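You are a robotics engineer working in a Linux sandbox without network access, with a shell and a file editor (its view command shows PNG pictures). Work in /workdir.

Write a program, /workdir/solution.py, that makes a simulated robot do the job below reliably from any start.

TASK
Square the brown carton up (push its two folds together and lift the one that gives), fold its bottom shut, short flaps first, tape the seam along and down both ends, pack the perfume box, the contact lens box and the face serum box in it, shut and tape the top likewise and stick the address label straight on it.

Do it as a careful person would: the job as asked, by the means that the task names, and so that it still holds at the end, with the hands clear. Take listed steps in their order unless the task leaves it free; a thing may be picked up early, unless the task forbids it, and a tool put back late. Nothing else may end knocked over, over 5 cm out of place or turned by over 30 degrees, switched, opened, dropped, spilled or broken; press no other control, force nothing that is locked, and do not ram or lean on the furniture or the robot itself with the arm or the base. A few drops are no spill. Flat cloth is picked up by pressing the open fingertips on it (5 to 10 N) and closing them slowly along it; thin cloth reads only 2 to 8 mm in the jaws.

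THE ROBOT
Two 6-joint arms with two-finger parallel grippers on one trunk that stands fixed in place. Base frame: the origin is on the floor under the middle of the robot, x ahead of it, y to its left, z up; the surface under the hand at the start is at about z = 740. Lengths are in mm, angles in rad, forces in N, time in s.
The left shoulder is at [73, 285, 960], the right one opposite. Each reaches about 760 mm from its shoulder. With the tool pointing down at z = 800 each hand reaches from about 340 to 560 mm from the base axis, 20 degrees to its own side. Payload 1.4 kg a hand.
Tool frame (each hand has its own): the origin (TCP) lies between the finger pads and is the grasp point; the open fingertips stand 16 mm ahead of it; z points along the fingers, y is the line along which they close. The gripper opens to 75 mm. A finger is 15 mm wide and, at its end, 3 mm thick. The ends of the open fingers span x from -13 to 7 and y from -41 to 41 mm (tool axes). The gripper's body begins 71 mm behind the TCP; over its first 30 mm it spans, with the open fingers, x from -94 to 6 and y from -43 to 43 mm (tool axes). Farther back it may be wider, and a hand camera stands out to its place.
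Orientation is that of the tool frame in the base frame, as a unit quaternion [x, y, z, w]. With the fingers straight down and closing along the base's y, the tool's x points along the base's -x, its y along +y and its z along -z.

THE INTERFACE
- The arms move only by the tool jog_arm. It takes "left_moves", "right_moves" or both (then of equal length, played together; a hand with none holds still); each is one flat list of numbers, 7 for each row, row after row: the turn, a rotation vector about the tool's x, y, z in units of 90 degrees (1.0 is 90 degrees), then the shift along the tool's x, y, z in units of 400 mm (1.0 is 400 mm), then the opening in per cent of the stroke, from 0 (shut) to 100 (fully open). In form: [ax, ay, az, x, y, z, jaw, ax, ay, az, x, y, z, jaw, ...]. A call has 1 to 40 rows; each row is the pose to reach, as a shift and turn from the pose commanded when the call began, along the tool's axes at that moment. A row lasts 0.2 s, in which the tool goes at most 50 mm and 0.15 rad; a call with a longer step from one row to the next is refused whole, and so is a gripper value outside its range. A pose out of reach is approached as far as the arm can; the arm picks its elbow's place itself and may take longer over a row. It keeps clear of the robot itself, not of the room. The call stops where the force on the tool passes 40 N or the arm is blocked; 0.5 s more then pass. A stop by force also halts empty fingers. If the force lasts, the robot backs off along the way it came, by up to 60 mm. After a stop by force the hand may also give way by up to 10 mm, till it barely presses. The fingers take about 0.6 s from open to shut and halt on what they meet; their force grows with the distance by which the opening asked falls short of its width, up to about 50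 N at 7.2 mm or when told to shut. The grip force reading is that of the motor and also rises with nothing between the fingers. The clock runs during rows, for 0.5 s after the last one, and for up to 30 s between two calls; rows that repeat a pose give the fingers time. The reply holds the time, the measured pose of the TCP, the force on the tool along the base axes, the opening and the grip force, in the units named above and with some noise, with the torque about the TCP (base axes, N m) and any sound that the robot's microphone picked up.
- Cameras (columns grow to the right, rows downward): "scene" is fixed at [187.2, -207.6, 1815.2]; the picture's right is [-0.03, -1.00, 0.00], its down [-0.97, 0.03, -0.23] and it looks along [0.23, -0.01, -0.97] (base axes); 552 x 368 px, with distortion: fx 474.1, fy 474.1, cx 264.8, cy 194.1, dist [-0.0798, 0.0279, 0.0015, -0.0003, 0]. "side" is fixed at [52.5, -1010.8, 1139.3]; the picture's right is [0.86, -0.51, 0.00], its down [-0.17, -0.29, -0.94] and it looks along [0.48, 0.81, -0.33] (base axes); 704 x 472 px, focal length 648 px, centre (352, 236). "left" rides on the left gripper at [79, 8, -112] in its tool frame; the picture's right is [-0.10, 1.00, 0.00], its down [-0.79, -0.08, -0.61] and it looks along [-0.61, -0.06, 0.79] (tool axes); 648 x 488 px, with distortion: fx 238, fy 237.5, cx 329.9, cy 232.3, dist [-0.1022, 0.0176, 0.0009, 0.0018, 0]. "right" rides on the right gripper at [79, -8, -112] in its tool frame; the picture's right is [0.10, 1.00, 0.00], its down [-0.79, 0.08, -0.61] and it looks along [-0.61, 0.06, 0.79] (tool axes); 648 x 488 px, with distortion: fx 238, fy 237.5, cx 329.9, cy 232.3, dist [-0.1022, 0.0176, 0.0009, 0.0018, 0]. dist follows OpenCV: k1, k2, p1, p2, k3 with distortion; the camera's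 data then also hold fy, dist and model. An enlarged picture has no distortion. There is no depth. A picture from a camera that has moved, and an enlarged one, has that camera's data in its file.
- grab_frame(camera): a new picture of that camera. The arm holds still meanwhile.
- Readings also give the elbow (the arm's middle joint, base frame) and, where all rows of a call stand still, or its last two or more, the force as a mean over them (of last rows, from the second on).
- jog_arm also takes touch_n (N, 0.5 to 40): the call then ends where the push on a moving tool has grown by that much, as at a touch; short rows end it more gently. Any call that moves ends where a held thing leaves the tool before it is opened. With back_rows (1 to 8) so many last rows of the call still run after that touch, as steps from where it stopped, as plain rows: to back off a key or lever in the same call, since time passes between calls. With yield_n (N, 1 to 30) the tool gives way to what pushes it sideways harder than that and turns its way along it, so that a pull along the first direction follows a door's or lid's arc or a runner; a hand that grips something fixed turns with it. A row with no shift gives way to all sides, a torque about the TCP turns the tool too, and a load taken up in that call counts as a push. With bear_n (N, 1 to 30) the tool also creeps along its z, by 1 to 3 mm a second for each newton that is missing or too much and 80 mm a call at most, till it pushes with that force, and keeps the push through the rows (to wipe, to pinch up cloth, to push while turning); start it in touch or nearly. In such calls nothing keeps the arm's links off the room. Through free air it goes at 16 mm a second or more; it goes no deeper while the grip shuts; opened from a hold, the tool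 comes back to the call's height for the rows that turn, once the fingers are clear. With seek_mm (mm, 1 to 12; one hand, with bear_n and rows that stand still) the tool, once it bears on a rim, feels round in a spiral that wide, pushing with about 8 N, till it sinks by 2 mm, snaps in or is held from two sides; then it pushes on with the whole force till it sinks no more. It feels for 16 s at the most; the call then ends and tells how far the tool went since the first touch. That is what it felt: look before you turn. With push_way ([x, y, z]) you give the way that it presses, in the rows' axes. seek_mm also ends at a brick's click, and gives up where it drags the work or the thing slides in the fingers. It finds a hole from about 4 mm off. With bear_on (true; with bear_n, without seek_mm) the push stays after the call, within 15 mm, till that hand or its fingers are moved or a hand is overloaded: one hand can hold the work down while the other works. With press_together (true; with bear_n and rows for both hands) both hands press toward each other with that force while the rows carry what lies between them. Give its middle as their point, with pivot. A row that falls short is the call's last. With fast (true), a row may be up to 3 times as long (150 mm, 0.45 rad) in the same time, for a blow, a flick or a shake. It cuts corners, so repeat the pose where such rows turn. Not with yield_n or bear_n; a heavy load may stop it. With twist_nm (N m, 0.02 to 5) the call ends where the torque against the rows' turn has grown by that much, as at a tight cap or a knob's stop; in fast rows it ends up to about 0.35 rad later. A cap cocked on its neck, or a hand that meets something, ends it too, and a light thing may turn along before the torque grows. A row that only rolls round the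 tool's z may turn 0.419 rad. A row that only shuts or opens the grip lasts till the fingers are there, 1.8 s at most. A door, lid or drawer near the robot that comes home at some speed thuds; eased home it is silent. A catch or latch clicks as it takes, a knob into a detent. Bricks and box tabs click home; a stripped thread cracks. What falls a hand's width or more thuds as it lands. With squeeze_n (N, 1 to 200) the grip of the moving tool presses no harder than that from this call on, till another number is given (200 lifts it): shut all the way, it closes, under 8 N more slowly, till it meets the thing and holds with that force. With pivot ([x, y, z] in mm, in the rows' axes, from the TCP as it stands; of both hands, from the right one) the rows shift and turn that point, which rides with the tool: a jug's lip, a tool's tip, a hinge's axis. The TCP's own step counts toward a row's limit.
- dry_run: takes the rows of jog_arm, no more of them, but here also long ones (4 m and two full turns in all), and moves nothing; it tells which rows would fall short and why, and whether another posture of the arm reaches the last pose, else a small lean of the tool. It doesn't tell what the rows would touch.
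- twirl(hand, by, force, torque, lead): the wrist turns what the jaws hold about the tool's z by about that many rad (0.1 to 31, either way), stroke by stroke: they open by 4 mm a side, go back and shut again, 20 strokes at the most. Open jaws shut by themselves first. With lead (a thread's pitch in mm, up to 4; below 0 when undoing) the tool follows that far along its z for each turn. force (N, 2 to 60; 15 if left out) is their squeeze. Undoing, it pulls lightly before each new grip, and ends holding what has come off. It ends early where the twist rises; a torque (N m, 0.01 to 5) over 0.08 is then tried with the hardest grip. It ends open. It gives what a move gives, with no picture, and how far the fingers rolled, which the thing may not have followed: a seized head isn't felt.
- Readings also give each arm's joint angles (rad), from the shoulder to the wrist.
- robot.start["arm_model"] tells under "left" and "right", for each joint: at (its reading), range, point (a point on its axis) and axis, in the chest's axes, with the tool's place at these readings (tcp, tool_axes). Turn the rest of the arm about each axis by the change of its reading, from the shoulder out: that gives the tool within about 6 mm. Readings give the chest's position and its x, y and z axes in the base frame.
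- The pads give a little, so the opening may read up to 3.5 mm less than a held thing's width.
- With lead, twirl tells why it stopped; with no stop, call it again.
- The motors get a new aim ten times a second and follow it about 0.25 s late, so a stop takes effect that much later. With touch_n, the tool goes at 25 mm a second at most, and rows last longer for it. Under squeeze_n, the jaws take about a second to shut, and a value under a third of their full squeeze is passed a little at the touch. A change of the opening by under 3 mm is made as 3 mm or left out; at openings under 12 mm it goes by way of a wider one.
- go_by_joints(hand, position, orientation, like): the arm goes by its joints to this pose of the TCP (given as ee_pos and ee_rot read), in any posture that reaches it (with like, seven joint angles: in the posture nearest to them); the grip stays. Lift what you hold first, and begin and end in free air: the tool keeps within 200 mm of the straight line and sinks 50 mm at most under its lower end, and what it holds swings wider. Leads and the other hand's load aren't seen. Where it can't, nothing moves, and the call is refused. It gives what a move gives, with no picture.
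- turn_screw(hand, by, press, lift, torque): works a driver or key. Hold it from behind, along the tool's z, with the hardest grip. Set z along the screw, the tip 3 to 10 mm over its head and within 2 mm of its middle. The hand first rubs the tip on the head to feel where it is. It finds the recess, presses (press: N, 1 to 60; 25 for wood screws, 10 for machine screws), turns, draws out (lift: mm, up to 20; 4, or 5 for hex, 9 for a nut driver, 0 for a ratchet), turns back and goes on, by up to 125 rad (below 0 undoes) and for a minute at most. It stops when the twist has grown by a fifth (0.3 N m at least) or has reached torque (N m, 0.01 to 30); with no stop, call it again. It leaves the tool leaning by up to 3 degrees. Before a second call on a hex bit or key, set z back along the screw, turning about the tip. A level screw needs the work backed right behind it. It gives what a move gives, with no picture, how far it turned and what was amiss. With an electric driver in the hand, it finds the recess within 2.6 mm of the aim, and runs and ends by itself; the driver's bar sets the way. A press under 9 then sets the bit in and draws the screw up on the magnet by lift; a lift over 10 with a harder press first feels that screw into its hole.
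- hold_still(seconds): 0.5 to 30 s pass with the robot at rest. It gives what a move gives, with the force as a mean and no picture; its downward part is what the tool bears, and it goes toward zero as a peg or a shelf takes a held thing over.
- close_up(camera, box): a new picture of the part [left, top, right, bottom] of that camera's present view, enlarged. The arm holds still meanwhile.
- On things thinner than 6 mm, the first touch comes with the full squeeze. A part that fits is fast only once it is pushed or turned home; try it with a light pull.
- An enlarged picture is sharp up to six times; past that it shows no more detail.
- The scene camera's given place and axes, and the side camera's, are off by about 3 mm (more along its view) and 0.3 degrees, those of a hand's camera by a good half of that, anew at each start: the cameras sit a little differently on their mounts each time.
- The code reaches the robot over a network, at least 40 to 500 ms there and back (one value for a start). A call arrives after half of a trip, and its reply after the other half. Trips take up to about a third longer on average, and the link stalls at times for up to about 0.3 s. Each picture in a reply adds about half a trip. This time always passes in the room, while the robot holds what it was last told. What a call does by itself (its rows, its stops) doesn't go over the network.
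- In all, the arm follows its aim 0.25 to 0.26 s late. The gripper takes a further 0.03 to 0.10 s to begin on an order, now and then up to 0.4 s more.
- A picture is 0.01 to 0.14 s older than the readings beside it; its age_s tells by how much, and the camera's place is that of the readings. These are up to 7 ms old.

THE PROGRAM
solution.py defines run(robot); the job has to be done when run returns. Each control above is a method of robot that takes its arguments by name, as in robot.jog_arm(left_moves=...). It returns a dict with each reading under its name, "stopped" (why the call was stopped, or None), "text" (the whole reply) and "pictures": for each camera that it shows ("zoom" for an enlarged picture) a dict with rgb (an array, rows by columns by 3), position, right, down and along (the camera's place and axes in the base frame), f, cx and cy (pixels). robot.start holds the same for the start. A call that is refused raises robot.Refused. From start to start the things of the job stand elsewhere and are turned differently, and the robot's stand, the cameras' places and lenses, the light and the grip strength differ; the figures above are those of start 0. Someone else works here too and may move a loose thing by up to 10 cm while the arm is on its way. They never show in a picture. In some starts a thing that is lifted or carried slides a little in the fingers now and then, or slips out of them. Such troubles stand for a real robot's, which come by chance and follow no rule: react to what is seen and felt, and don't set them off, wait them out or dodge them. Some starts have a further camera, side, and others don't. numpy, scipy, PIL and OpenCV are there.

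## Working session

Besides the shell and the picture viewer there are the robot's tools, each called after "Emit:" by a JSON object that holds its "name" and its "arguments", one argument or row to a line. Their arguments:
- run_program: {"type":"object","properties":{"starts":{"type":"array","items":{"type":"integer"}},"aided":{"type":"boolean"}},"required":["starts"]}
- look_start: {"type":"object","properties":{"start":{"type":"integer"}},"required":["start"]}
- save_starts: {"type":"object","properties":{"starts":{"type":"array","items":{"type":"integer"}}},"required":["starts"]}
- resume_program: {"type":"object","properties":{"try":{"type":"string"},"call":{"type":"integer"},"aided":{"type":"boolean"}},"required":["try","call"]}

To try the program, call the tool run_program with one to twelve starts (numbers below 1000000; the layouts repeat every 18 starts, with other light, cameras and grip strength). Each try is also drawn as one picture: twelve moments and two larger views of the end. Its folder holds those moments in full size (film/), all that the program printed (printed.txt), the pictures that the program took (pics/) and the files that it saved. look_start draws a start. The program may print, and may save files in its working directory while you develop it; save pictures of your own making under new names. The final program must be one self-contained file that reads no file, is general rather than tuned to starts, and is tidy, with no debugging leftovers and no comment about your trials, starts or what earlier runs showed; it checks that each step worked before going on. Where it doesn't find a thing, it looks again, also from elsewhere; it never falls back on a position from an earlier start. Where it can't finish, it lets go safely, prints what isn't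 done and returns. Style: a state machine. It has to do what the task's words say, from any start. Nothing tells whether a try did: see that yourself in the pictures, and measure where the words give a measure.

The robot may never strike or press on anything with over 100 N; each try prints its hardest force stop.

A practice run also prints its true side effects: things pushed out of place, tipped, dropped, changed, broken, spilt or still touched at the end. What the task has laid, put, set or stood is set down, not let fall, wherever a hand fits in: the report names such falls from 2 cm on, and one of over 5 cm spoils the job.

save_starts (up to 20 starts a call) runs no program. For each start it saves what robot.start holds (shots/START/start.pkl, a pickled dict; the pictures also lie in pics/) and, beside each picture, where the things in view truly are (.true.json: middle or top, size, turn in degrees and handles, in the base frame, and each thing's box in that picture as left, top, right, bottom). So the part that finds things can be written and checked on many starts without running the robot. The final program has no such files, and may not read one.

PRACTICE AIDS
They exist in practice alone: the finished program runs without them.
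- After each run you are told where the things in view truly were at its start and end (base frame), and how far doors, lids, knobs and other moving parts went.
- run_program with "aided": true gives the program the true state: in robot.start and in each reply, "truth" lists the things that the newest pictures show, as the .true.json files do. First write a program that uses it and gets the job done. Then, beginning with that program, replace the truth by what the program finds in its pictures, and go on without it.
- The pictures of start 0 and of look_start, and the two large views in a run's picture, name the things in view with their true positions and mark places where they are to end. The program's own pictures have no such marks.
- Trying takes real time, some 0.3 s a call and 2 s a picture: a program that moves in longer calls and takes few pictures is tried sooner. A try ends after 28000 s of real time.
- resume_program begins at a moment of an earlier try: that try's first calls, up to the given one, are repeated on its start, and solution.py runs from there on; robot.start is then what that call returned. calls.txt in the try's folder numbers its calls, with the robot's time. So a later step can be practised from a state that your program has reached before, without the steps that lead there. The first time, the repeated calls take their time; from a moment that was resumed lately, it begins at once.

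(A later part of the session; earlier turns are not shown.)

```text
truly, parts that move: brown carton left bottom flap turns from 90 (shut) to 0 (open) degrees: 0 at the start, 0 to 139.4 on the way, 89.7 at the end; brown carton front bottom flap turns from 90 (shut) to 0 (open) degrees: 0 at the start, -24.9 to 90.3 on the way, 90 at the end; brown carton left wall turns from 90 (shut) to 0 (open) degrees: 2 at the start, 2 to 135 on the way, 90.8 at the end; brown carton left top flap turns from 90 (shut) to 0 (open) degrees: 0 at the start, -0.7 to 141.8 on the way, 89.9 at the end; brown carton back bottom flap turns from 90 (shut) to 0 (open) degrees: 0 at the start, -21.5 to 90.3 on the way, 90 at the end; brown carton front top flap turns from 90 (shut) to 0 (open) degrees: 0 at the start, -12.4 to 90.3 on the way, 90.2 at the end; brown carton back wall turns from 90 (shut) to 0 (open) degrees: 178 at the start, 45 to 178 on the way, 89.2 at the end; brown carton right bottom flap turns from 90 (shut) to 0 (open) degrees: -0 at the start, -0 to 148.9 on the way, 89.7 at the end

start 4008: the program ran to its end; ended at 1483 s after 917 calls; force stops 0; side effects: none; picture: runs/097_start4008/film.png
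truly, at the start (base frame, mm): perfume box middle [496.0, 4.0, 758.0], turned 176.0 degrees; brown carton inside top [455.0, -165.0, 818.0], turned -90.0 degrees; contact lens box middle [351.0, 127.0, 753.0], turned -99.0 degrees; face serum box middle [523.0, 157.0, 757.0], turned -99.0 degrees; address label middle [598.0, 50.0, 815.0], turned -90.0 degrees; brown carton front bottom flap middle [411.0, -165.0, 742.0], turned to 0.0 degrees (shut 90.0, open 0.0); brown carton left bottom flap middle [415.0, -135.0, 748.0], turned to 0.0 degrees (shut 90.0, open 0.0); brown carton back bottom flap middle [411.0, -315.0, 751.0], turned to 0.0 degrees (shut 90.0, open 0.0); brown carton right bottom flap middle [415.0, -345.0, 744.0], turned to -0.0 degrees (shut 90.0, open 0.0); brown carton left wall middle [500.0, -135.0, 748.0], turned to 2.0 degrees (shut 90.0, open 0.0); brown carton back wall middle [500.0, -315.0, 751.0], turned to 178.0 degrees (shut 90.0, open 0.0); brown carton right wall middle [500.0, -345.0, 744.0], turned to 2.0 degrees (shut 90.0, open 0.0); brown carton left top flap middle [585.0, -135.0, 748.0], turned to 0.0 degrees (shut 90.0, open 0.0); brown carton front top flap middle [589.0, -165.0, 742.0], turned to 0.0 degrees (shut 90.0, open 0.0); brown carton back top flap middle [589.0, -315.0, 751.0], turned to 0.0 degrees (shut 90.0, open 0.0); brown carton right top flap middle [585.0, -345.0, 744.0], turned to -0.0 degrees (shut 90.0, open 0.0)
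truly, at the end (base frame, mm): brown carton middle [444.0, -93.0, 792.0], turned -54.0 degrees; perfume box middle [390.0, -139.0, 765.0], turned -51.0 degrees; brown carton inside top [382.0, -139.0, 748.0], turned -54.0 degrees; contact lens box middle [344.0, -176.0, 760.0], turned -54.0 degrees; face serum box middle [434.0, -112.0, 764.0], turned -54.0 degrees; address label middle [356.0, -169.0, 845.0], turned -144.0 degrees; red tape gun middle [525.0, -577.0, 769.0], turned 10.0 degrees
truly, parts that move: brown carton front bottom flap turns from 90 (shut) to 0 (open) degrees: 0 at the start, -25.5 to 90.3 on the way, 90 at the end; brown carton left bottom flap turns from 90 (shut) to 0 (open) degrees: 0 at the start, 0 to 138.8 on the way, 89.7 at the end; brown carton back bottom flap turns from 90 (shut) to 0 (open) degrees: 0 at the start, -18 to 90.3 on the way, 90 at the end; brown carton right bottom flap turns from 90 (shut) to 0 (open) degrees: -0 at the start, -0 to 145.9 on the way, 89.7 at the end; brown carton left wall turns from 90 (shut) to 0 (open) degrees: 2 at the start, 2 to 135 on the way, 88.8 at the end; brown carton back wall turns from 90 (shut) to 0 (open) degrees: 178 at the start, 45 to 178 on the way, 91.2 at the end; brown carton right wall turns from 90 (shut) to 0 (open) degrees: 2 at the start, 2 to 135 on the way, 88.8 at the end; brown carton left top flap turns from 90 (shut) to 0 (open) degrees: 0 at the start, -0.6 to 140.6 on the way, 89.9 at the end

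start 4000: the program ran to its end; ended at 1808 s after 1040 calls; force stops 0; side effects: none; picture: runs/097_start4000/film.png
truly, at the start (base frame, mm): brown carton middle [400.0, -65.0, 742.0], turned -90.0 degrees; perfume box middle [291.0, 92.0, 758.0], turned -92.0 degrees; brown carton inside top [355.0, -65.0, 818.0], turned -90.0 degrees; contact lens box middle [376.0, 371.0, 753.0], turned 158.0 degrees; face serum box middle [350.0, 230.0, 757.0], turned 111.0 degrees; address label middle [498.0, 150.0, 815.0], turned -90.0 degrees; brown carton left bottom flap middle [315.0, -35.0, 748.0], turned to 0.0 degrees (shut 90.0, open 0.0); brown carton front bottom flap middle [311.0, -65.0, 742.0], turned to 0.0 degrees (shut 90.0, open 0.0); brown carton left wall middle [400.0, -35.0, 748.0], turned to 2.0 degrees (shut 90.0, open 0.0); brown carton back bottom flap middle [311.0, -215.0, 751.0], turned to 0.0 degrees (shut 90.0, open 0.0); brown carton right bottom flap middle [315.0, -245.0, 744.0], turned to -0.0 degrees (shut 90.0, open 0.0); brown carton back wall middle [400.0, -215.0, 751.0], turned to 178.0 degrees (shut 90.0, open 0.0); brown carton left top flap middle [485.0, -35.0, 748.0], turned to 0.0 degrees (shut 90.0, open 0.0); label feeder middle [531.0, 150.0, 777.0], turned -90.0 degrees; brown carton front top flap middle [489.0, -65.0, 742.0], turned to 0.0 degrees (shut 90.0, open 0.0); brown carton right wall middle [400.0, -245.0, 744.0], turned to 2.0 degrees (shut 90.0, open 0.0)
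truly, at the end (base frame, mm): brown carton middle [415.0, -185.0, 792.0], turned -51.0 degrees; perfume box middle [367.0, -238.0, 765.0], turned -52.0 degrees; brown carton inside top [355.0, -234.0, 748.0], turned -51.0 degrees; contact lens box middle [318.0, -271.0, 760.0], turned -51.0 degrees; face serum box middle [409.0, -210.0, 763.0], turned -52.0 degrees; address label middle [336.0, -262.0, 845.0], turned -141.0 degrees; red tape gun middle [419.0, -480.0, 769.0], turned 10.0 degrees; brown carton back wall middle [296.0, -283.0, 792.0], turned to 90.6 degrees (shut 90.0, open 0.0); brown carton back top flap middle [326.0, -259.0, 843.0], turned to 90.2 degrees (shut 90.0, open 0.0); brown carton right top flap middle [398.0, -288.0, 839.0], turned to 89.9 degrees (shut 90.0, open 0.0); brown carton right wall middle [422.0, -317.0, 792.0], turned to 89.4 degrees (shut 90.0, open 0.0); brown carton back bottom flap middle [326.0, -259.0, 742.0], turned to 90.0 degrees (shut 90.0, open 0.0)
truly, parts that move: brown carton left bottom flap turns from 90 (shut) to 0 (open) degrees: 0 at the start, 0 to 141.5 on the way, 89.7 at the end; brown carton front bottom flap turns from 90 (shut) to 0 (open) degrees: 0 at the start, -24 to 90.3 on the way, 90 at the end; brown carton left wall turns from 90 (shut) to 0 (open) degrees: 2 at the start, 2 to 135 on the way, 89.4 at the end; brown carton back bottom flap turns from 90 (shut) to 0 (open) degrees: 0 at the start, -16.5 to 90.3 on the way, 90 at the end; brown carton right bottom flap turns from 90 (shut) to 0 (open) degrees: -0 at the start, -0 to 143.8 on the way, 89.7 at the end; brown carton back wall turns from 90 (shut) to 0 (open) degrees: 178 at the start, 45 to 178 on the way, 90.6 at the end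; brown carton left top flap turns from 90 (shut) to 0 (open) degrees: 0 at the start, 0 to 139.1 on the way, 89.9 at the end; brown carton front top flap turns from 90 (shut) to 0 (open) degrees: 0 at the start, -20.5 to 90.3 on the way, 90.2 at the end
pack: stopped in row 7 (left hand): the held thing left the tool
pack: the contact lens box isn't where it was
pack: stopped in row 6 (left hand): the held thing left the tool

start 4002: the program ran to its end; ended at 1648 s after 925 calls; force stops 0; side effects: none; picture: runs/097_start4002/film.png
truly, at the start (base frame, mm): brown carton middle [343.0, -190.0, 742.0], turned -95.0 degrees; perfume box middle [325.0, 132.0, 758.0], turned -164.0 degrees; brown carton inside top [299.0, -186.0, 818.0], turned -95.0 degrees; contact lens box middle [422.0, 24.0, 753.0], turned 85.0 degrees; face serum box middle [423.0, 293.0, 757.0], turned -72.0 degrees; address label middle [528.0, 90.0, 815.0], turned -81.0 degrees; brown carton left wall middle [346.0, -160.0, 748.0], turned to 2.0 degrees (shut 90.0, open 0.0); brown carton left top flap middle [430.0, -168.0, 748.0], turned to 0.0 degrees (shut 90.0, open 0.0); brown carton left bottom flap middle [261.0, -153.0, 748.0], turned to 0.0 degrees (shut 90.0, open 0.0); brown carton front top flap middle [432.0, -198.0, 742.0], turned to 0.0 degrees (shut 90.0, open 0.0); brown carton front bottom flap middle [255.0, -182.0, 742.0], turned to 0.0 degrees (shut 90.0, open 0.0); brown carton back wall middle [330.0, -340.0, 751.0], turned to 178.0 degrees (shut 90.0, open 0.0); brown carton back top flap middle [418.0, -348.0, 751.0], turned to 0.0 degrees (shut 90.0, open 0.0); brown carton back bottom flap middle [241.0, -332.0, 751.0], turned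 to 0.0 degrees (shut 90.0, open 0.0); label feeder middle [560.0, 95.0, 777.0], turned -81.0 degrees; brown carton leaflet middle [772.0, -144.0, 873.0], turned -89.0 degrees
truly, at the end (base frame, mm): brown carton middle [446.0, -216.0, 792.0], turned -62.0 degrees; perfume box middle [390.0, -253.0, 765.0], turned -61.0 degrees; brown carton inside top [378.0, -252.0, 748.0], turned -62.0 degrees; contact lens box middle [334.0, -282.0, 760.0], turned -62.0 degrees; face serum box middle [434.0, -234.0, 764.0], turned 118.0 degrees; address label middle [354.0, -272.0, 845.0], turned -152.0 degrees; red tape gun middle [440.0, -575.0, 769.0], turned 21.0 degrees; brown carton back wall middle [312.0, -290.0, 792.0], turned to 90.9 degrees (shut 90.0, open 0.0); brown carton back top flap middle [345.0, -272.0, 843.0], turned to 90.2 degrees (shut 90.0, open 0.0); brown carton right top flap middle [411.0, -314.0, 839.0], turned to 89.9 degrees (shut 90.0, open 0.0); brown carton right wall middle [429.0, -348.0, 792.0], turned to 89.1 degrees (shut 90.0, open 0.0); brown carton back bottom flap middle [345.0, -272.0, 742.0], turned to 90.0 degrees (shut 90.0, open 0.0)
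truly, parts that move: brown carton left wall turns from 90 (shut) to 0 (open) degrees: 2 at the start, 2 to 135 on the way, 89.1 at the end; brown carton left top flap turns from 90 (shut) to 0 (open) degrees: 0 at the start, -1.4 to 138.8 on the way, 89.9 at the end; brown carton left bottom flap turns from 90 (shut) to 0 (open) degrees: 0 at the start, 0 to 136.3 on the way, 89.7 at the end; brown carton front top flap turns from 90 (shut) to 0 (open) degrees: 0 at the start, -24.4 to 90.3 on the way, 90.2 at the end; brown carton front bottom flap turns from 90 (shut) to 0 (open) degrees: 0 at the start, -25.2 to 90.3 on the way, 90 at the end; brown carton back wall turns from 90 (shut) to 0 (open) degrees: 178 at the start, 45 to 178 on the way, 90.9 at the end; brown carton back top flap turns from 90 (shut) to 0 (open) degrees: 0 at the start, -21 to 90.3 on the way, 90.2 at the end; brown carton back bottom flap turns from 90 (shut) to 0 (open) degrees: 0 at the start, -14.4 to 90.3 on the way, 90 at the end

start 4010: the program ran to its end; ended at 1891 s after 1048 calls; force stops 0; side effects: none; picture: runs/097_start4010/film.png
truly, at the start (base frame, mm): brown carton middle [468.0, -109.0, 742.0], turned -93.0 degrees; perfume box middle [389.0, 73.0, 758.0], turned -172.0 degrees; brown carton inside top [423.0, -107.0, 818.0], turned -93.0 degrees; contact lens box middle [380.0, 244.0, 753.0], turned -25.0 degrees; face serum box middle [264.0, 29.0, 757.0], turned -47.0 degrees; address label middle [506.0, 112.0, 815.0], turned -71.0 degrees; brown carton front bottom flap middle [379.0, -104.0, 742.0], turned to 0.0 degrees (shut 90.0, open 0.0); brown carton left bottom flap middle [385.0, -74.0, 748.0], turned to 0.0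 degrees (shut 90.0, open 0.0); brown carton back bottom flap middle [371.0, -254.0, 751.0], turned to 0.0 degrees (shut 90.0, open 0.0); brown carton right bottom flap middle [373.0, -284.0, 744.0], turned to -0.0 degrees (shut 90.0, open 0.0); brown carton left wall middle [470.0, -79.0, 748.0], turned to 2.0 degrees (shut 90.0, open 0.0); brown carton back wall middle [460.0, -259.0, 751.0], turned to 178.0 degrees (shut 90.0, open 0.0); brown carton right wall middle [458.0, -289.0, 744.0], turned to 2.0 degrees (shut 90.0, open 0.0); brown carton left top flap middle [554.0, -83.0, 748.0], turned to 0.0 degrees (shut 90.0, open 0.0); brown carton front top flap middle [557.0, -114.0, 742.0], turned to 0.0 degrees (shut 90.0, open 0.0); brown carton back top flap middle [548.0, -263.0, 751.0], turned to 0.0 degrees (shut 90.0, open 0.0)
truly, at the end (base frame, mm): brown carton middle [454.0, -140.0, 792.0], turned -75.0 degrees; perfume box middle [387.0, -166.0, 765.0], turned 103.0 degrees; brown carton inside top [380.0, -160.0, 748.0], turned -75.0 degrees; contact lens box middle [332.0, -189.0, 760.0], turned 104.0 degrees; face serum box middle [439.0, -159.0, 763.0], turned 105.0 degrees; address label middle [351.0, -183.0, 845.0], turned -165.0 degrees; red tape gun middle [462.0, -514.0, 769.0], turned 13.0 degrees
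truly, parts that move: brown carton front bottom flap turns from 90 (shut) to 0 (open) degrees: 0 at the start, -24.6 to 90.3 on the way, 90 at the end; brown carton left bottom flap turns from 90 (shut) to 0 (open) degrees: 0 at the start, 0 to 134.4 on the way, 89.7 at the end; brown carton back bottom flap turns from 90 (shut) to 0 (open) degrees: 0 at the start, -14.8 to 90.3 on the way, 90 at the end; brown carton right bottom flap turns from 90 (shut) to 0 (open) degrees: -0 at the start, -0 to 147.5 on the way, 89.7 at the end; brown carton left wall turns from 90 (shut) to 0 (open) degrees: 2 at the start, 2 to 135 on the way, 89.4 at the end; brown carton back wall turns from 90 (shut) to 0 (open) degrees: 178 at the start, 45 to 178 on the way, 90.6 at the end; brown carton right wall turns from 90 (shut) to 0 (open) degrees: 2 at the start, 2 to 135 on the way, 89.4 at the end; brown carton left top flap turns from 90 (shut) to 0 (open) degrees: 0 at the start, -1.1 to 135.1 on the way, 89.9 at the end
pack: the boxes in the carton leave no room

start 4012: the program ran to its end; ended at 1990 s after 1013 calls; force stops 0; side effects: none; picture: runs/097_start4012/film.png
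truly, at the start (base frame, mm): brown carton middle [394.0, -113.0, 742.0], turned -83.0 degrees; perfume box middle [370.0, 84.0, 758.0], turned 8.0 degrees; brown carton inside top [350.0, -119.0, 818.0], turned -83.0 degrees; contact lens box middle [348.0, 194.0, 753.0], turned -10.0 degrees; face serum box middle [486.0, 309.0, 757.0], turned -114.0 degrees; address label middle [542.0, 134.0, 815.0], turned -70.0 degrees; brown carton left bottom flap middle [306.0, -94.0, 748.0], turned to 0.0 degrees (shut 90.0, open 0.0); brown carton front bottom flap middle [306.0, -124.0, 742.0], turned to 0.0 degrees (shut 90.0, open 0.0); brown carton left wall middle [390.0, -83.0, 748.0], turned to 2.0 degrees (shut 90.0, open 0.0); brown carton back bottom flap middle [324.0, -273.0, 751.0], turned to 0.0 degrees (shut 90.0, open 0.0); brown carton back wall middle [412.0, -262.0, 751.0], turned to 178.0 degrees (shut 90.0, open 0.0); brown carton right bottom flap middle [332.0, -302.0, 744.0], turned to -0.0 degrees (shut 90.0, open 0.0); brown carton left top flap middle [475.0, -73.0, 748.0], turned to 0.0 degrees (shut 90.0, open 0.0); brown carton front top flap middle [482.0, -102.0, 742.0], turned to 0.0 degrees (shut 90.0, open 0.0); brown carton right wall middle [416.0, -292.0, 744.0], turned to 2.0 degrees (shut 90.0, open 0.0); brown carton back top flap middle [500.0, -251.0, 751.0], turned to 0.0 degrees (shut 90.0, open 0.0)
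truly, at the end (base frame, mm): brown carton middle [416.0, -99.0, 792.0], turned -53.0 degrees; perfume box middle [368.0, -147.0, 765.0], turned 125.0 degrees; brown carton inside top [355.0, -145.0, 748.0], turned -53.0 degrees; contact lens box middle [318.0, -185.0, 760.0], turned 127.0 degrees; face serum box middle [408.0, -120.0, 764.0], turned 126.0 degrees; address label middle [333.0, -176.0, 845.0], turned -143.0 degrees; red tape gun middle [463.0, -453.0, 769.0], turned 30.0 degrees
truly, parts that move: brown carton left bottom flap turns from 90 (shut) to 0 (open) degrees: 0 at the start, 0 to 138.2 on the way, 89.7 at the end; brown carton front bottom flap turns from 90 (shut) to 0 (open) degrees: 0 at the start, -26.8 to 90.3 on the way, 90 at the end; brown carton left wall turns from 90 (shut) to 0 (open) degrees: 2 at the start, 2 to 135 on the way, 89 at the end; brown carton back bottom flap turns from 90 (shut) to 0 (open) degrees: 0 at the start, -17.9 to 90.3 on the way, 90 at the end; brown carton back wall turns from 90 (shut) to 0 (open) degrees: 178 at the start, 45 to 178 on the way, 91 at the end; brown carton right bottom flap turns from 90 (shut) to 0 (open) degrees: -0 at the start, -0 to 147.3 on the way, 89.7 at the end; brown carton left top flap turns from 90 (shut) to 0 (open) degrees: 0 at the start, -1.4 to 138.6 on the way, 89.9 at the end; brown carton front top flap turns from 90 (shut) to 0 (open) degrees: 0 at the start, -28.5 to 90.3 on the way, 90.2 at the end
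clear_table: the perfume box isn't where it was
pack: the boxes in the carton leave no room
```

```bash
cd /workdir && for d in runs/097_*; do echo "== $d"; grep -E "^END|^!!|\. tape |\. slant" $d/log.txt | cut -c1-200 | tr '\n' ';' ; echo; done
```

```text
== runs/097_start3996
  . tape 1.0 1.0 1.0;  . tape 1.0 1.0 1.0;  . slant 0.1;END 1889.5 ;
== runs/097_start3997
  . tape 1.0 1.0;  . tape 1.0 1.0 1.0;  . slant 0.33;END 1629.0 ;
== runs/097_start3999
  . tape 1.0 1.0 1.0;  . tape 1.0 1.0 1.0;  . slant 0.99;END 1724.0 ;
== runs/097_start4000
  . tape 1.0 1.0;!! pack stopped in row 7 (left hand): the held thing left the tool ['take', 'pick', 'move', 'follow', 'play'] 478;!! pack the contact lens box isn't where it was ['take', 'pick'] 548;!! pack stopped in row 6 (left hand): the held thing left the tool ['take', 'pick', 'move', 'follow', 'play'] 639;  . tape 1.0 1.0 1.0;  . slant 0.35;END 1804.4 ;
== runs/097_start4001
  . tape 1.0 1.0 1.0;  . tape 1.0 1.0 1.0;  . slant 0.14;END 1577.0 ;
== runs/097_start4002
  . tape 1.0 1.0 1.0;  . tape 1.0 1.0 1.0;  . slant 0.23;END 1644.7 ;
== runs/097_start4005
!! clear_table the perfume box isn't where it was ['put_aside', 'take', 'pick'] 54;!! tape an arm fell short of its way ['lay', 'reach', 'lead', 'move', 'follow', 'play'] 405;  . tape 1.0 0.46 1.0;!! tape an arm fell short of its way ['lay', 'reach', 'lead', 'move', 'follow', 'play'] 668;!! let_go no clear way for the right hand ['return_gun', 'put_gun', 'travel', 'route'] 671;  . tape 1.0 1.0 1.0;!! pack the boxes in the carton leave no room ['put_in'] 1034;!! tape an arm fell short of its way ['lay', 'reach', 'lead', 'move', 'follow', 'play'] 1321;  . tape 1.0 0.86 1.0;  . slant 0.76;END 2469.3 ;
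== runs/097_start4008
  . tape 1.0 1.0 1.0;  . tape 1.0 1.0 1.0;  . slant 0.08;END 1480.8 ;
== runs/097_start4009
  . tape 1.0 1.0 1.0;!! pack the boxes in the carton leave no room ['put_in'] 581;  . tape 1.0 1.0 1.0;  . slant 0.07;END 1628.2 ;
== runs/097_start4010
  . tape 1.0 1.0 1.0;!! pack the boxes in the carton leave no room ['put_in'] 618;  . tape 1.0 1.0 1.0;  . slant 1.0;END 1887.8 ;
== runs/097_start4012
!! clear_table the perfume box isn't where it was ['put_aside', 'take', 'pick'] 56;  . tape 1.0 1.0 1.0;!! pack the boxes in the carton leave no room ['put_in'] 607;  . tape 1.0 1.0 1.0;  . slant 0.55;END 1985.0 ;
== runs/097_start4013
  . tape 1.0 1.0 1.0;  . tape 0.14 1.0 1.0;!! tape the right hand can't reach that far ['ready_gun', 'shove', 'shove_gun', 'move', 'follow', 'play'] 942;!! tape the tape gun didn't come to lie well ['ready_gun'] 1041;!! tape the right hand can't reach that far ['ready_gun', 'shove', 'shove_gun', 'move', 'follow', 'play'] 1087;  . tape 1.0 1.0 1.0;  . slant 0.15;END 2195.1 ;
```

```bash
cd /workdir && cat > /tmp/t.py <<'E'
import glob,cv2,numpy as np,sys
run=sys.argv[1]
ims=[]
for d in sorted(glob.glob(f'runs/{run}_*')):
    f=sorted(glob.glob(d+'/v*_label.png'))
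    if not f: continue
    im=cv2.resize(cv2.imread(f[-1]),(380,300));cv2.putText(im,d[-4:],(5,290),0,.8,(0,255,255),2);ims.append(im)
while len(ims)%4: ims.append(np.zeros_like(ims[0]))
cv2.imwrite('/tmp/a.png',np.vstack([np.hstack(ims[i:i+4]) for i in range(0,len(ims),4)]))
E
python3 /tmp/t.py 097
```

```text
(no output)
```

View /tmp/a.png

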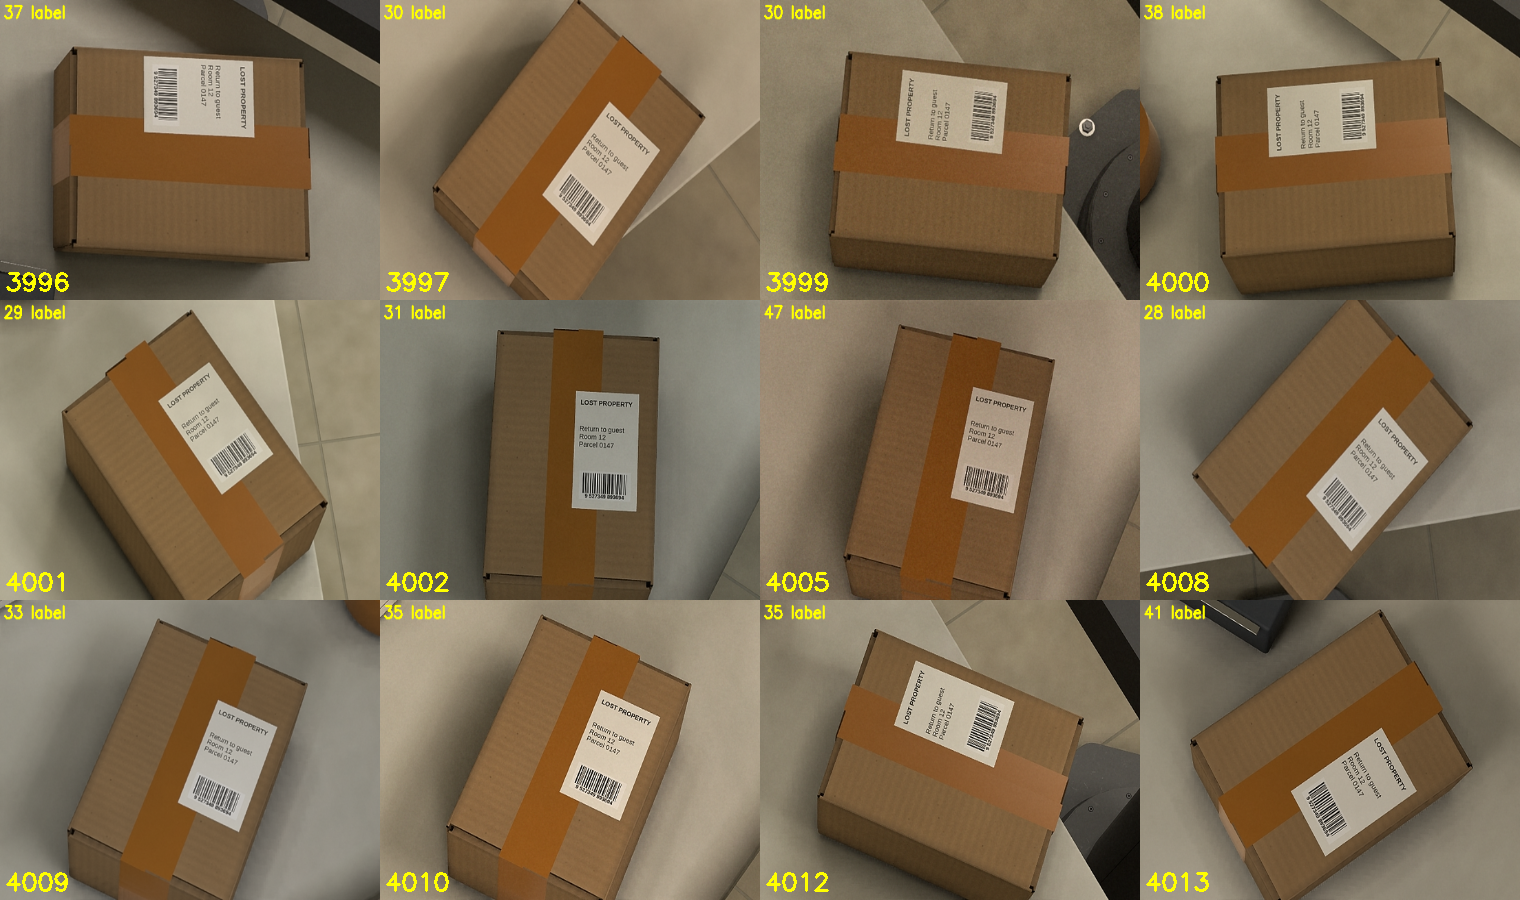

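```bash
cd /workdir && cat > /tmp/t2.py <<'E'
import glob,cv2,numpy as np,sys
run=sys.argv[1]
ims=[]
for d in sorted(glob.glob(f'runs/{run}_*')):
    for f in sorted(glob.glob(d+'/v*_tail.png')):
        im=cv2.imread(f);h,w=im.shape[:2]
        im=cv2.resize(im,(190,143));cv2.putText(im,d[-4:]+' '+f[-12:-9],(3,138),0,.5,(0,255,255),1);ims.append(im)
while len(ims)%8: ims.append(np.zeros_like(ims[0]))
cv2.imwrite('/tmp/a.png',np.vstack([np.hstack(ims[i:i+8]) for i in range(0,len(ims),8)]))
E
python3 /tmp/t2.py 097; cat dev/tape.py
```

```text
# ---------------------------------------------------------------- taping

PAST_END, START, TAIL, HEELED = HALF[0] + 12, 53.0, 46.0, 60.0


def gun_at(K, s, u, beta):
    """The gun with its roller s to the left of the carton's middle and u over its top, tilted by beta from hanging."""
    nose = -Z * np.cos(beta * DEG) - K.left * np.sin(beta * DEG)
    return placed(frame(-K.far, nose), K.middle + s * K.left + (HALF[1] + u) * Z, ROLLER)


def straddle_posture(arms, K, boxes):
    """The open left hand astride the seam; at(height)."""

    def at(lean, up):
        return placed(leaning(K.left, lean, K.left), K.middle + 60 * K.left + (WALL_HALF[0] + BOARD / 2 + up) * Z, (5, 0, 16))

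    return choose(arms, LEFT, at, (35, 45, 25), lambda at: [(at(up), boxes, []) for up in (70, 0)], 75, 12)


def pin_posture(arms, K, grip, boxes):
    """The left fingertips on the far flap, out of the gun's way; at(height)."""
    sweep = np.vstack([arms.balls(RIGHT, gun_at(K, *stop) @ grip, 22) for stop in
                       ((0, 12, 0), (50, 12, 10), (100, 5, 30), (125, 10, 46), (120, -55, 50), (125, -55, 15))])

    def at(option, up):
        s, lean, way, spin = option
        away = K.left * np.cos(way * DEG) + K.far * np.sin(way * DEG)
        return placed(leaning(away, lean, away) @ rot(Z, spin * DEG), K.middle + s * K.left + 56 * K.far + (HALF[1] + up) * Z, (3, 0, 16))

    options = choices((20, 0, 40), (45, 38), (45, 60, 75), (-45, -70, -90))
    return choose(arms, LEFT, at, options, lambda at: [(at(up), boxes, []) for up in (30, -12)], 0, 15, sweep)


def taping_spare(arms, K, boxes):
    """The least room that the hands have in taping a carton that stands there."""
    held, arms.load[RIGHT] = arms.load[RIGHT], carried(TAPING_GRIP, GUN_BALLS)
    stops = ((-160, -START, -30), (-PAST_END, -START, -30), (-PAST_END, 25, -15), (-60, 12, -6), (0, 12, 0), (45, 12, 10), (95, 12, 30),
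             (PAST_END + 10, 15, 50), (PAST_END - 25, -TAIL, HEELED), (PAST_END, -TAIL, 26), (PAST_END + 28, 60, 15))
    steps = [(gun_at(K, *stop) @ TAPING_GRIP, boxes, []) for stop in stops]
    wrist = max(arms.solve(RIGHT, T)[0][4] for T, _, _ in steps) / DEG
    heeled = [(holding_gun(arms, gun_at(K, PAST_END + 2, -6, HEELED), TAPING_GRIP), [], [])]
    spare = [score(arms, RIGHT, steps, 22, None, 20, -np.inf) - 8, 2 * (163 - wrist)]
    if min(spare) > -10:
        spare.append(max(score(arms, RIGHT, heeled, 22, None, 20, -np.inf) - 6, 0))
        spare += [straddle_posture(arms, K, boxes).spare - 6, pin_posture(arms, K, TAPING_GRIP, boxes).spare - 10]
    arms.load[RIGHT] = held
    return min(spare)


class Taper:
    """Lays one strip with the gun in the right hand, from the right end wall over the seam to the left one.

    A stop of the roller is (s, u, beta, along, up): its place as in gun_at, and its push in newtons.
    The soft arm pushes as hard as meant only where it is aimed right, so the aim follows the faces as the roller feels them.
    """

    def __init__(self, arms, eyes, K, grip, boxes):
        self.arms, self.eyes, self.K, self.grip, self.boxes = arms, eyes, K, grip, boxes
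        self.axes = np.column_stack([K.far, K.left, Z])
        self.aside = self.top = 0.0
        self.walls = {end: SIDE[end] * PAST_END for end in (LEFT, RIGHT)}

    def aim(self, s, u, beta, along=0, up=0):
        pushes = (GUN_WEIGHT[0], GUN_WEIGHT[1] * Z), (ROLLER, along * self.K.left + up * Z)
        T = shifted(gun_at(self.K, s, u + self.top, beta), self.aside * self.K.far) @ self.grip
        return self.arms.exerting(RIGHT, T, *[(apply(inv(self.grip), p), force) for p, force in pushes])

    def roller(self):
        """Where the roller is: beyond the seam, to the left, above the top."""
        return (apply(self.arms.at(RIGHT) @ inv(self.grip), ROLLER) - self.K.middle) @ self.axes - (HALF[1] + self.top) * Z

    def lead(self, *stop, speed=30):
        """Takes the roller to a stop and tells where it got to."""
        self.arms.move(RIGHT, self.aim(*stop), speed=speed)
        self.aside -= 0.4 * np.clip(self.roller()[0], -6, 6)
        self.grip = check_grip(self.arms, self.eyes, self.grip)
        note("roller", np.round(stop).astype(int), self.roller(), round(self.top), round(self.aside))
        return self.roller()

    def reach(self, s, u, beta, way, there):
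        """Leads the roller on, against the tape's pull, till it is there."""
        for pull in (0.5, 2, 3.5, 5):
            if there(self.lead(s, u, beta, *np.multiply(way, pull))):
                return
        raise Trouble("the roller didn't get round the corner")

    def on_wall(self, end, u, beta, push, up):
        """Presses the roller on an end wall. Tells how far that was from where it was taken to be."""
        before, drawn = self.walls[end], SIDE[end] * PAST_END
        self.walls[end] = np.clip(self.lead(before, u, beta, -SIDE[end] * push, up)[1], drawn - 16, drawn + 10)
        return self.walls[end] - before

    def on_top(self, s, beta):
        """The same for the top."""
        before = self.top
        self.top = np.clip(before + self.lead(s, 12, beta, 0.7, -7)[2] - 12, -12, 10)
        return self.top - before

    def meet(self, press, *stop):
        """Repeats the first press on a face till the aim is right."""
        for _ in range(3):
            aside = self.aside
            if abs(press(*stop)) < 2:
                return
            self.aside = aside

    def flatten(self):
        arms = self.arms
        at = need(straddle_posture(arms, self.K, self.boxes), "hold the flaps down")
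        arms.grip(LEFT, STROKE, squeeze_n=200)
        arms.travel(LEFT, at(75), self.boxes + self.K.panels(), keep=10)
        for up, gap in ((40, 75), (28, 72), (18, 62), (9, 50), (3, 40), (0, 36)):
            arms.jaw[LEFT] = gap / STROKE * 100
            arms.press_through({LEFT: [at(up)]})
        arms.move(LEFT, arms.exerting(LEFT, arms.aim(LEFT), (TIP, -9 * Z)), speed=40)
        note("flat", arms.miss(LEFT, at(0)) @ self.axes, arms.felt(LEFT, TIP) @ self.axes)
        self.K.flaps[self.K.upper][:] = np.pi / 2
        return at

    def stick(self):
        """Presses the tape's end on the right wall and rolls up it; the tape is heard once it holds."""
        for push in (6, 8, 11):
            self.lead(-PAST_END - 22, -START, -30, speed=60)
            self.lead(-PAST_END - 10, -START, -30, speed=60)
            self.arms.heard = ""
            self.meet(self.on_wall, RIGHT, -START, -30, push, 0)
            for stop in ((-40, -28, push, 1), (-24, -26, push, 1), (-10, -22, push - 1, 1.5)):
                self.on_wall(RIGHT, *stop)
            if "rip" in self.arms.heard:
                return
        raise Trouble("the tape didn't stick to the end wall")

    def pin(self, at):
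        """Moves the left hand out of the seam's way, and holds the carton down with it."""
        arms = self.arms
        arms.grip(LEFT, 0)
        arms.travel(LEFT, at(30), self.boxes + self.K.panels(), keep=10, guarded=False)
        arms.move(LEFT, at(2), speed=50)
        before = arms.miss(LEFT, at(0))
        arms.move(LEFT, arms.exerting(LEFT, at(0), (TIP, -15 * Z)), speed=40)
        sway = (arms.miss(LEFT, at(0)) - before) @ self.K.far
        note("pin", before @ self.axes, arms.miss(LEFT, at(0)) @ self.axes, arms.felt(LEFT, TIP) @ self.axes)
        if abs(sway) > 6 and self.K.upper == BOTTOM:
            self.K.T = shifted(self.K.T, sway * self.K.far)

    def cut(self):
        """Tips the gun till its blade bites."""
        self.arms.heard = ""
        for beta in (48, 40, 32, 24):
            blade = gun_at(self.K, 0, 0, beta)[:3, :3] @ (BLADE - ROLLER) @ self.K.left
            self.lead(self.walls[LEFT] + max(0, -blade - 12), -TAIL, beta, -4.5, -1.5, speed=40)
            if "snap" in self.arms.heard:
                return

    def lay(self):
        arms = self.arms
        pin = need(pin_posture(arms, self.K, self.grip, self.boxes), "hold the carton down", -10)
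        arms.travel(RIGHT, self.aim(-160, -START, -30), self.boxes + self.K.panels(), keep=20, low=True)
        astride = self.flatten()
        self.grip = check_grip(arms, self.eyes, self.grip)
        self.stick()
        wall = self.walls[RIGHT]
        self.reach(wall, 20, -15, (0, 1), lambda where: where[2] > 15)
        self.reach(wall + 20, 18, -12, (1, 0.3), lambda where: where[1] > wall + 14 and where[2] > 11)
        self.meet(self.on_top, wall + 22, -10)
        for s in np.linspace(wall + 38, 0, 5):
            self.on_top(s, s / 10)
        arms.move(LEFT, shifted(astride(45), 15 * self.K.left), speed=60)
        self.pin(pin)
        for s, beta in ((24, 5), (48, 12), (72, 21)):
            self.on_top(s, beta)
        self.lead(92, 12, 30, 0.7, -7)
        self.lead(102, 13, 36, 0.7, 0)
        self.reach(PAST_END + 6, 13, 50, (1, 0), lambda where: where[1] > PAST_END + 2)
        self.reach(PAST_END + 6, -7, HEELED, (0.7, -1), lambda where: where[2] < -3)
        self.meet(self.on_wall, LEFT, -11, HEELED, 6, -1)
        for u in (-28, -TAIL):
            self.on_wall(LEFT, u, HEELED, 6, -1.5)
        self.cut()
        self.lead(self.walls[LEFT] + 28, -TAIL, 26)
        arms.move(LEFT, pin(30), speed=50)
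        with suppress(Trouble):
            arms.travel(LEFT, PARK[LEFT], self.boxes + self.K.panels(), guarded=False)
        self.lead(self.walls[LEFT] + 28, 60, 15, speed=60)


def tape_share(view, T, x0, x1):
    """The share of a band along a face's middle that has the tape's colour, or a tinge or gloss that the board beside it lacks."""
    look = np.dstack([view.chroma, 0.6 * np.log(view.grey + 0.02)])
    sides = [np.median(view.sample(look, face(T, x0, x1, y, y + 14, 0)[None])[0], 0) for y in (-54, 40)]
    unlike = np.min([np.linalg.norm(look - side, axis=2) for side in sides], 0) > 0.08
    return shows(view, view.mask(TAPE) | unlike & (view.grey > 0.25), face(T, x0, x1, -17, 17, 0))[0]


def seam_taped(view, K):
    """The share of tape on the piece of the seam that shows least of it."""
    top = pose(frame(Z, K.left), K.middle + HALF[1] * Z)
    return min(tape_share(view, top, s - 5, s + 5) for s in range(-95, 96, 10))


def tail_taped(arms, eyes, K, hand, boxes):
    """The share of tape, as the hand's camera sees it, on the upper part of the end wall on its side."""
    own = SIDE[hand] * K.left
    wall = pose(frame(own, -Z), K.middle + HALF[0] * own + HALF[1] * Z)
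    eyes.go_looking(hand, wall[:3, 3] - 20 * Z, -own - 0.8 * Z, (200, 240, 170), boxes)
    view = eyes.look(hand)
    keep(view, "tail")
    return tape_share(view, wall, 10, 34)
```

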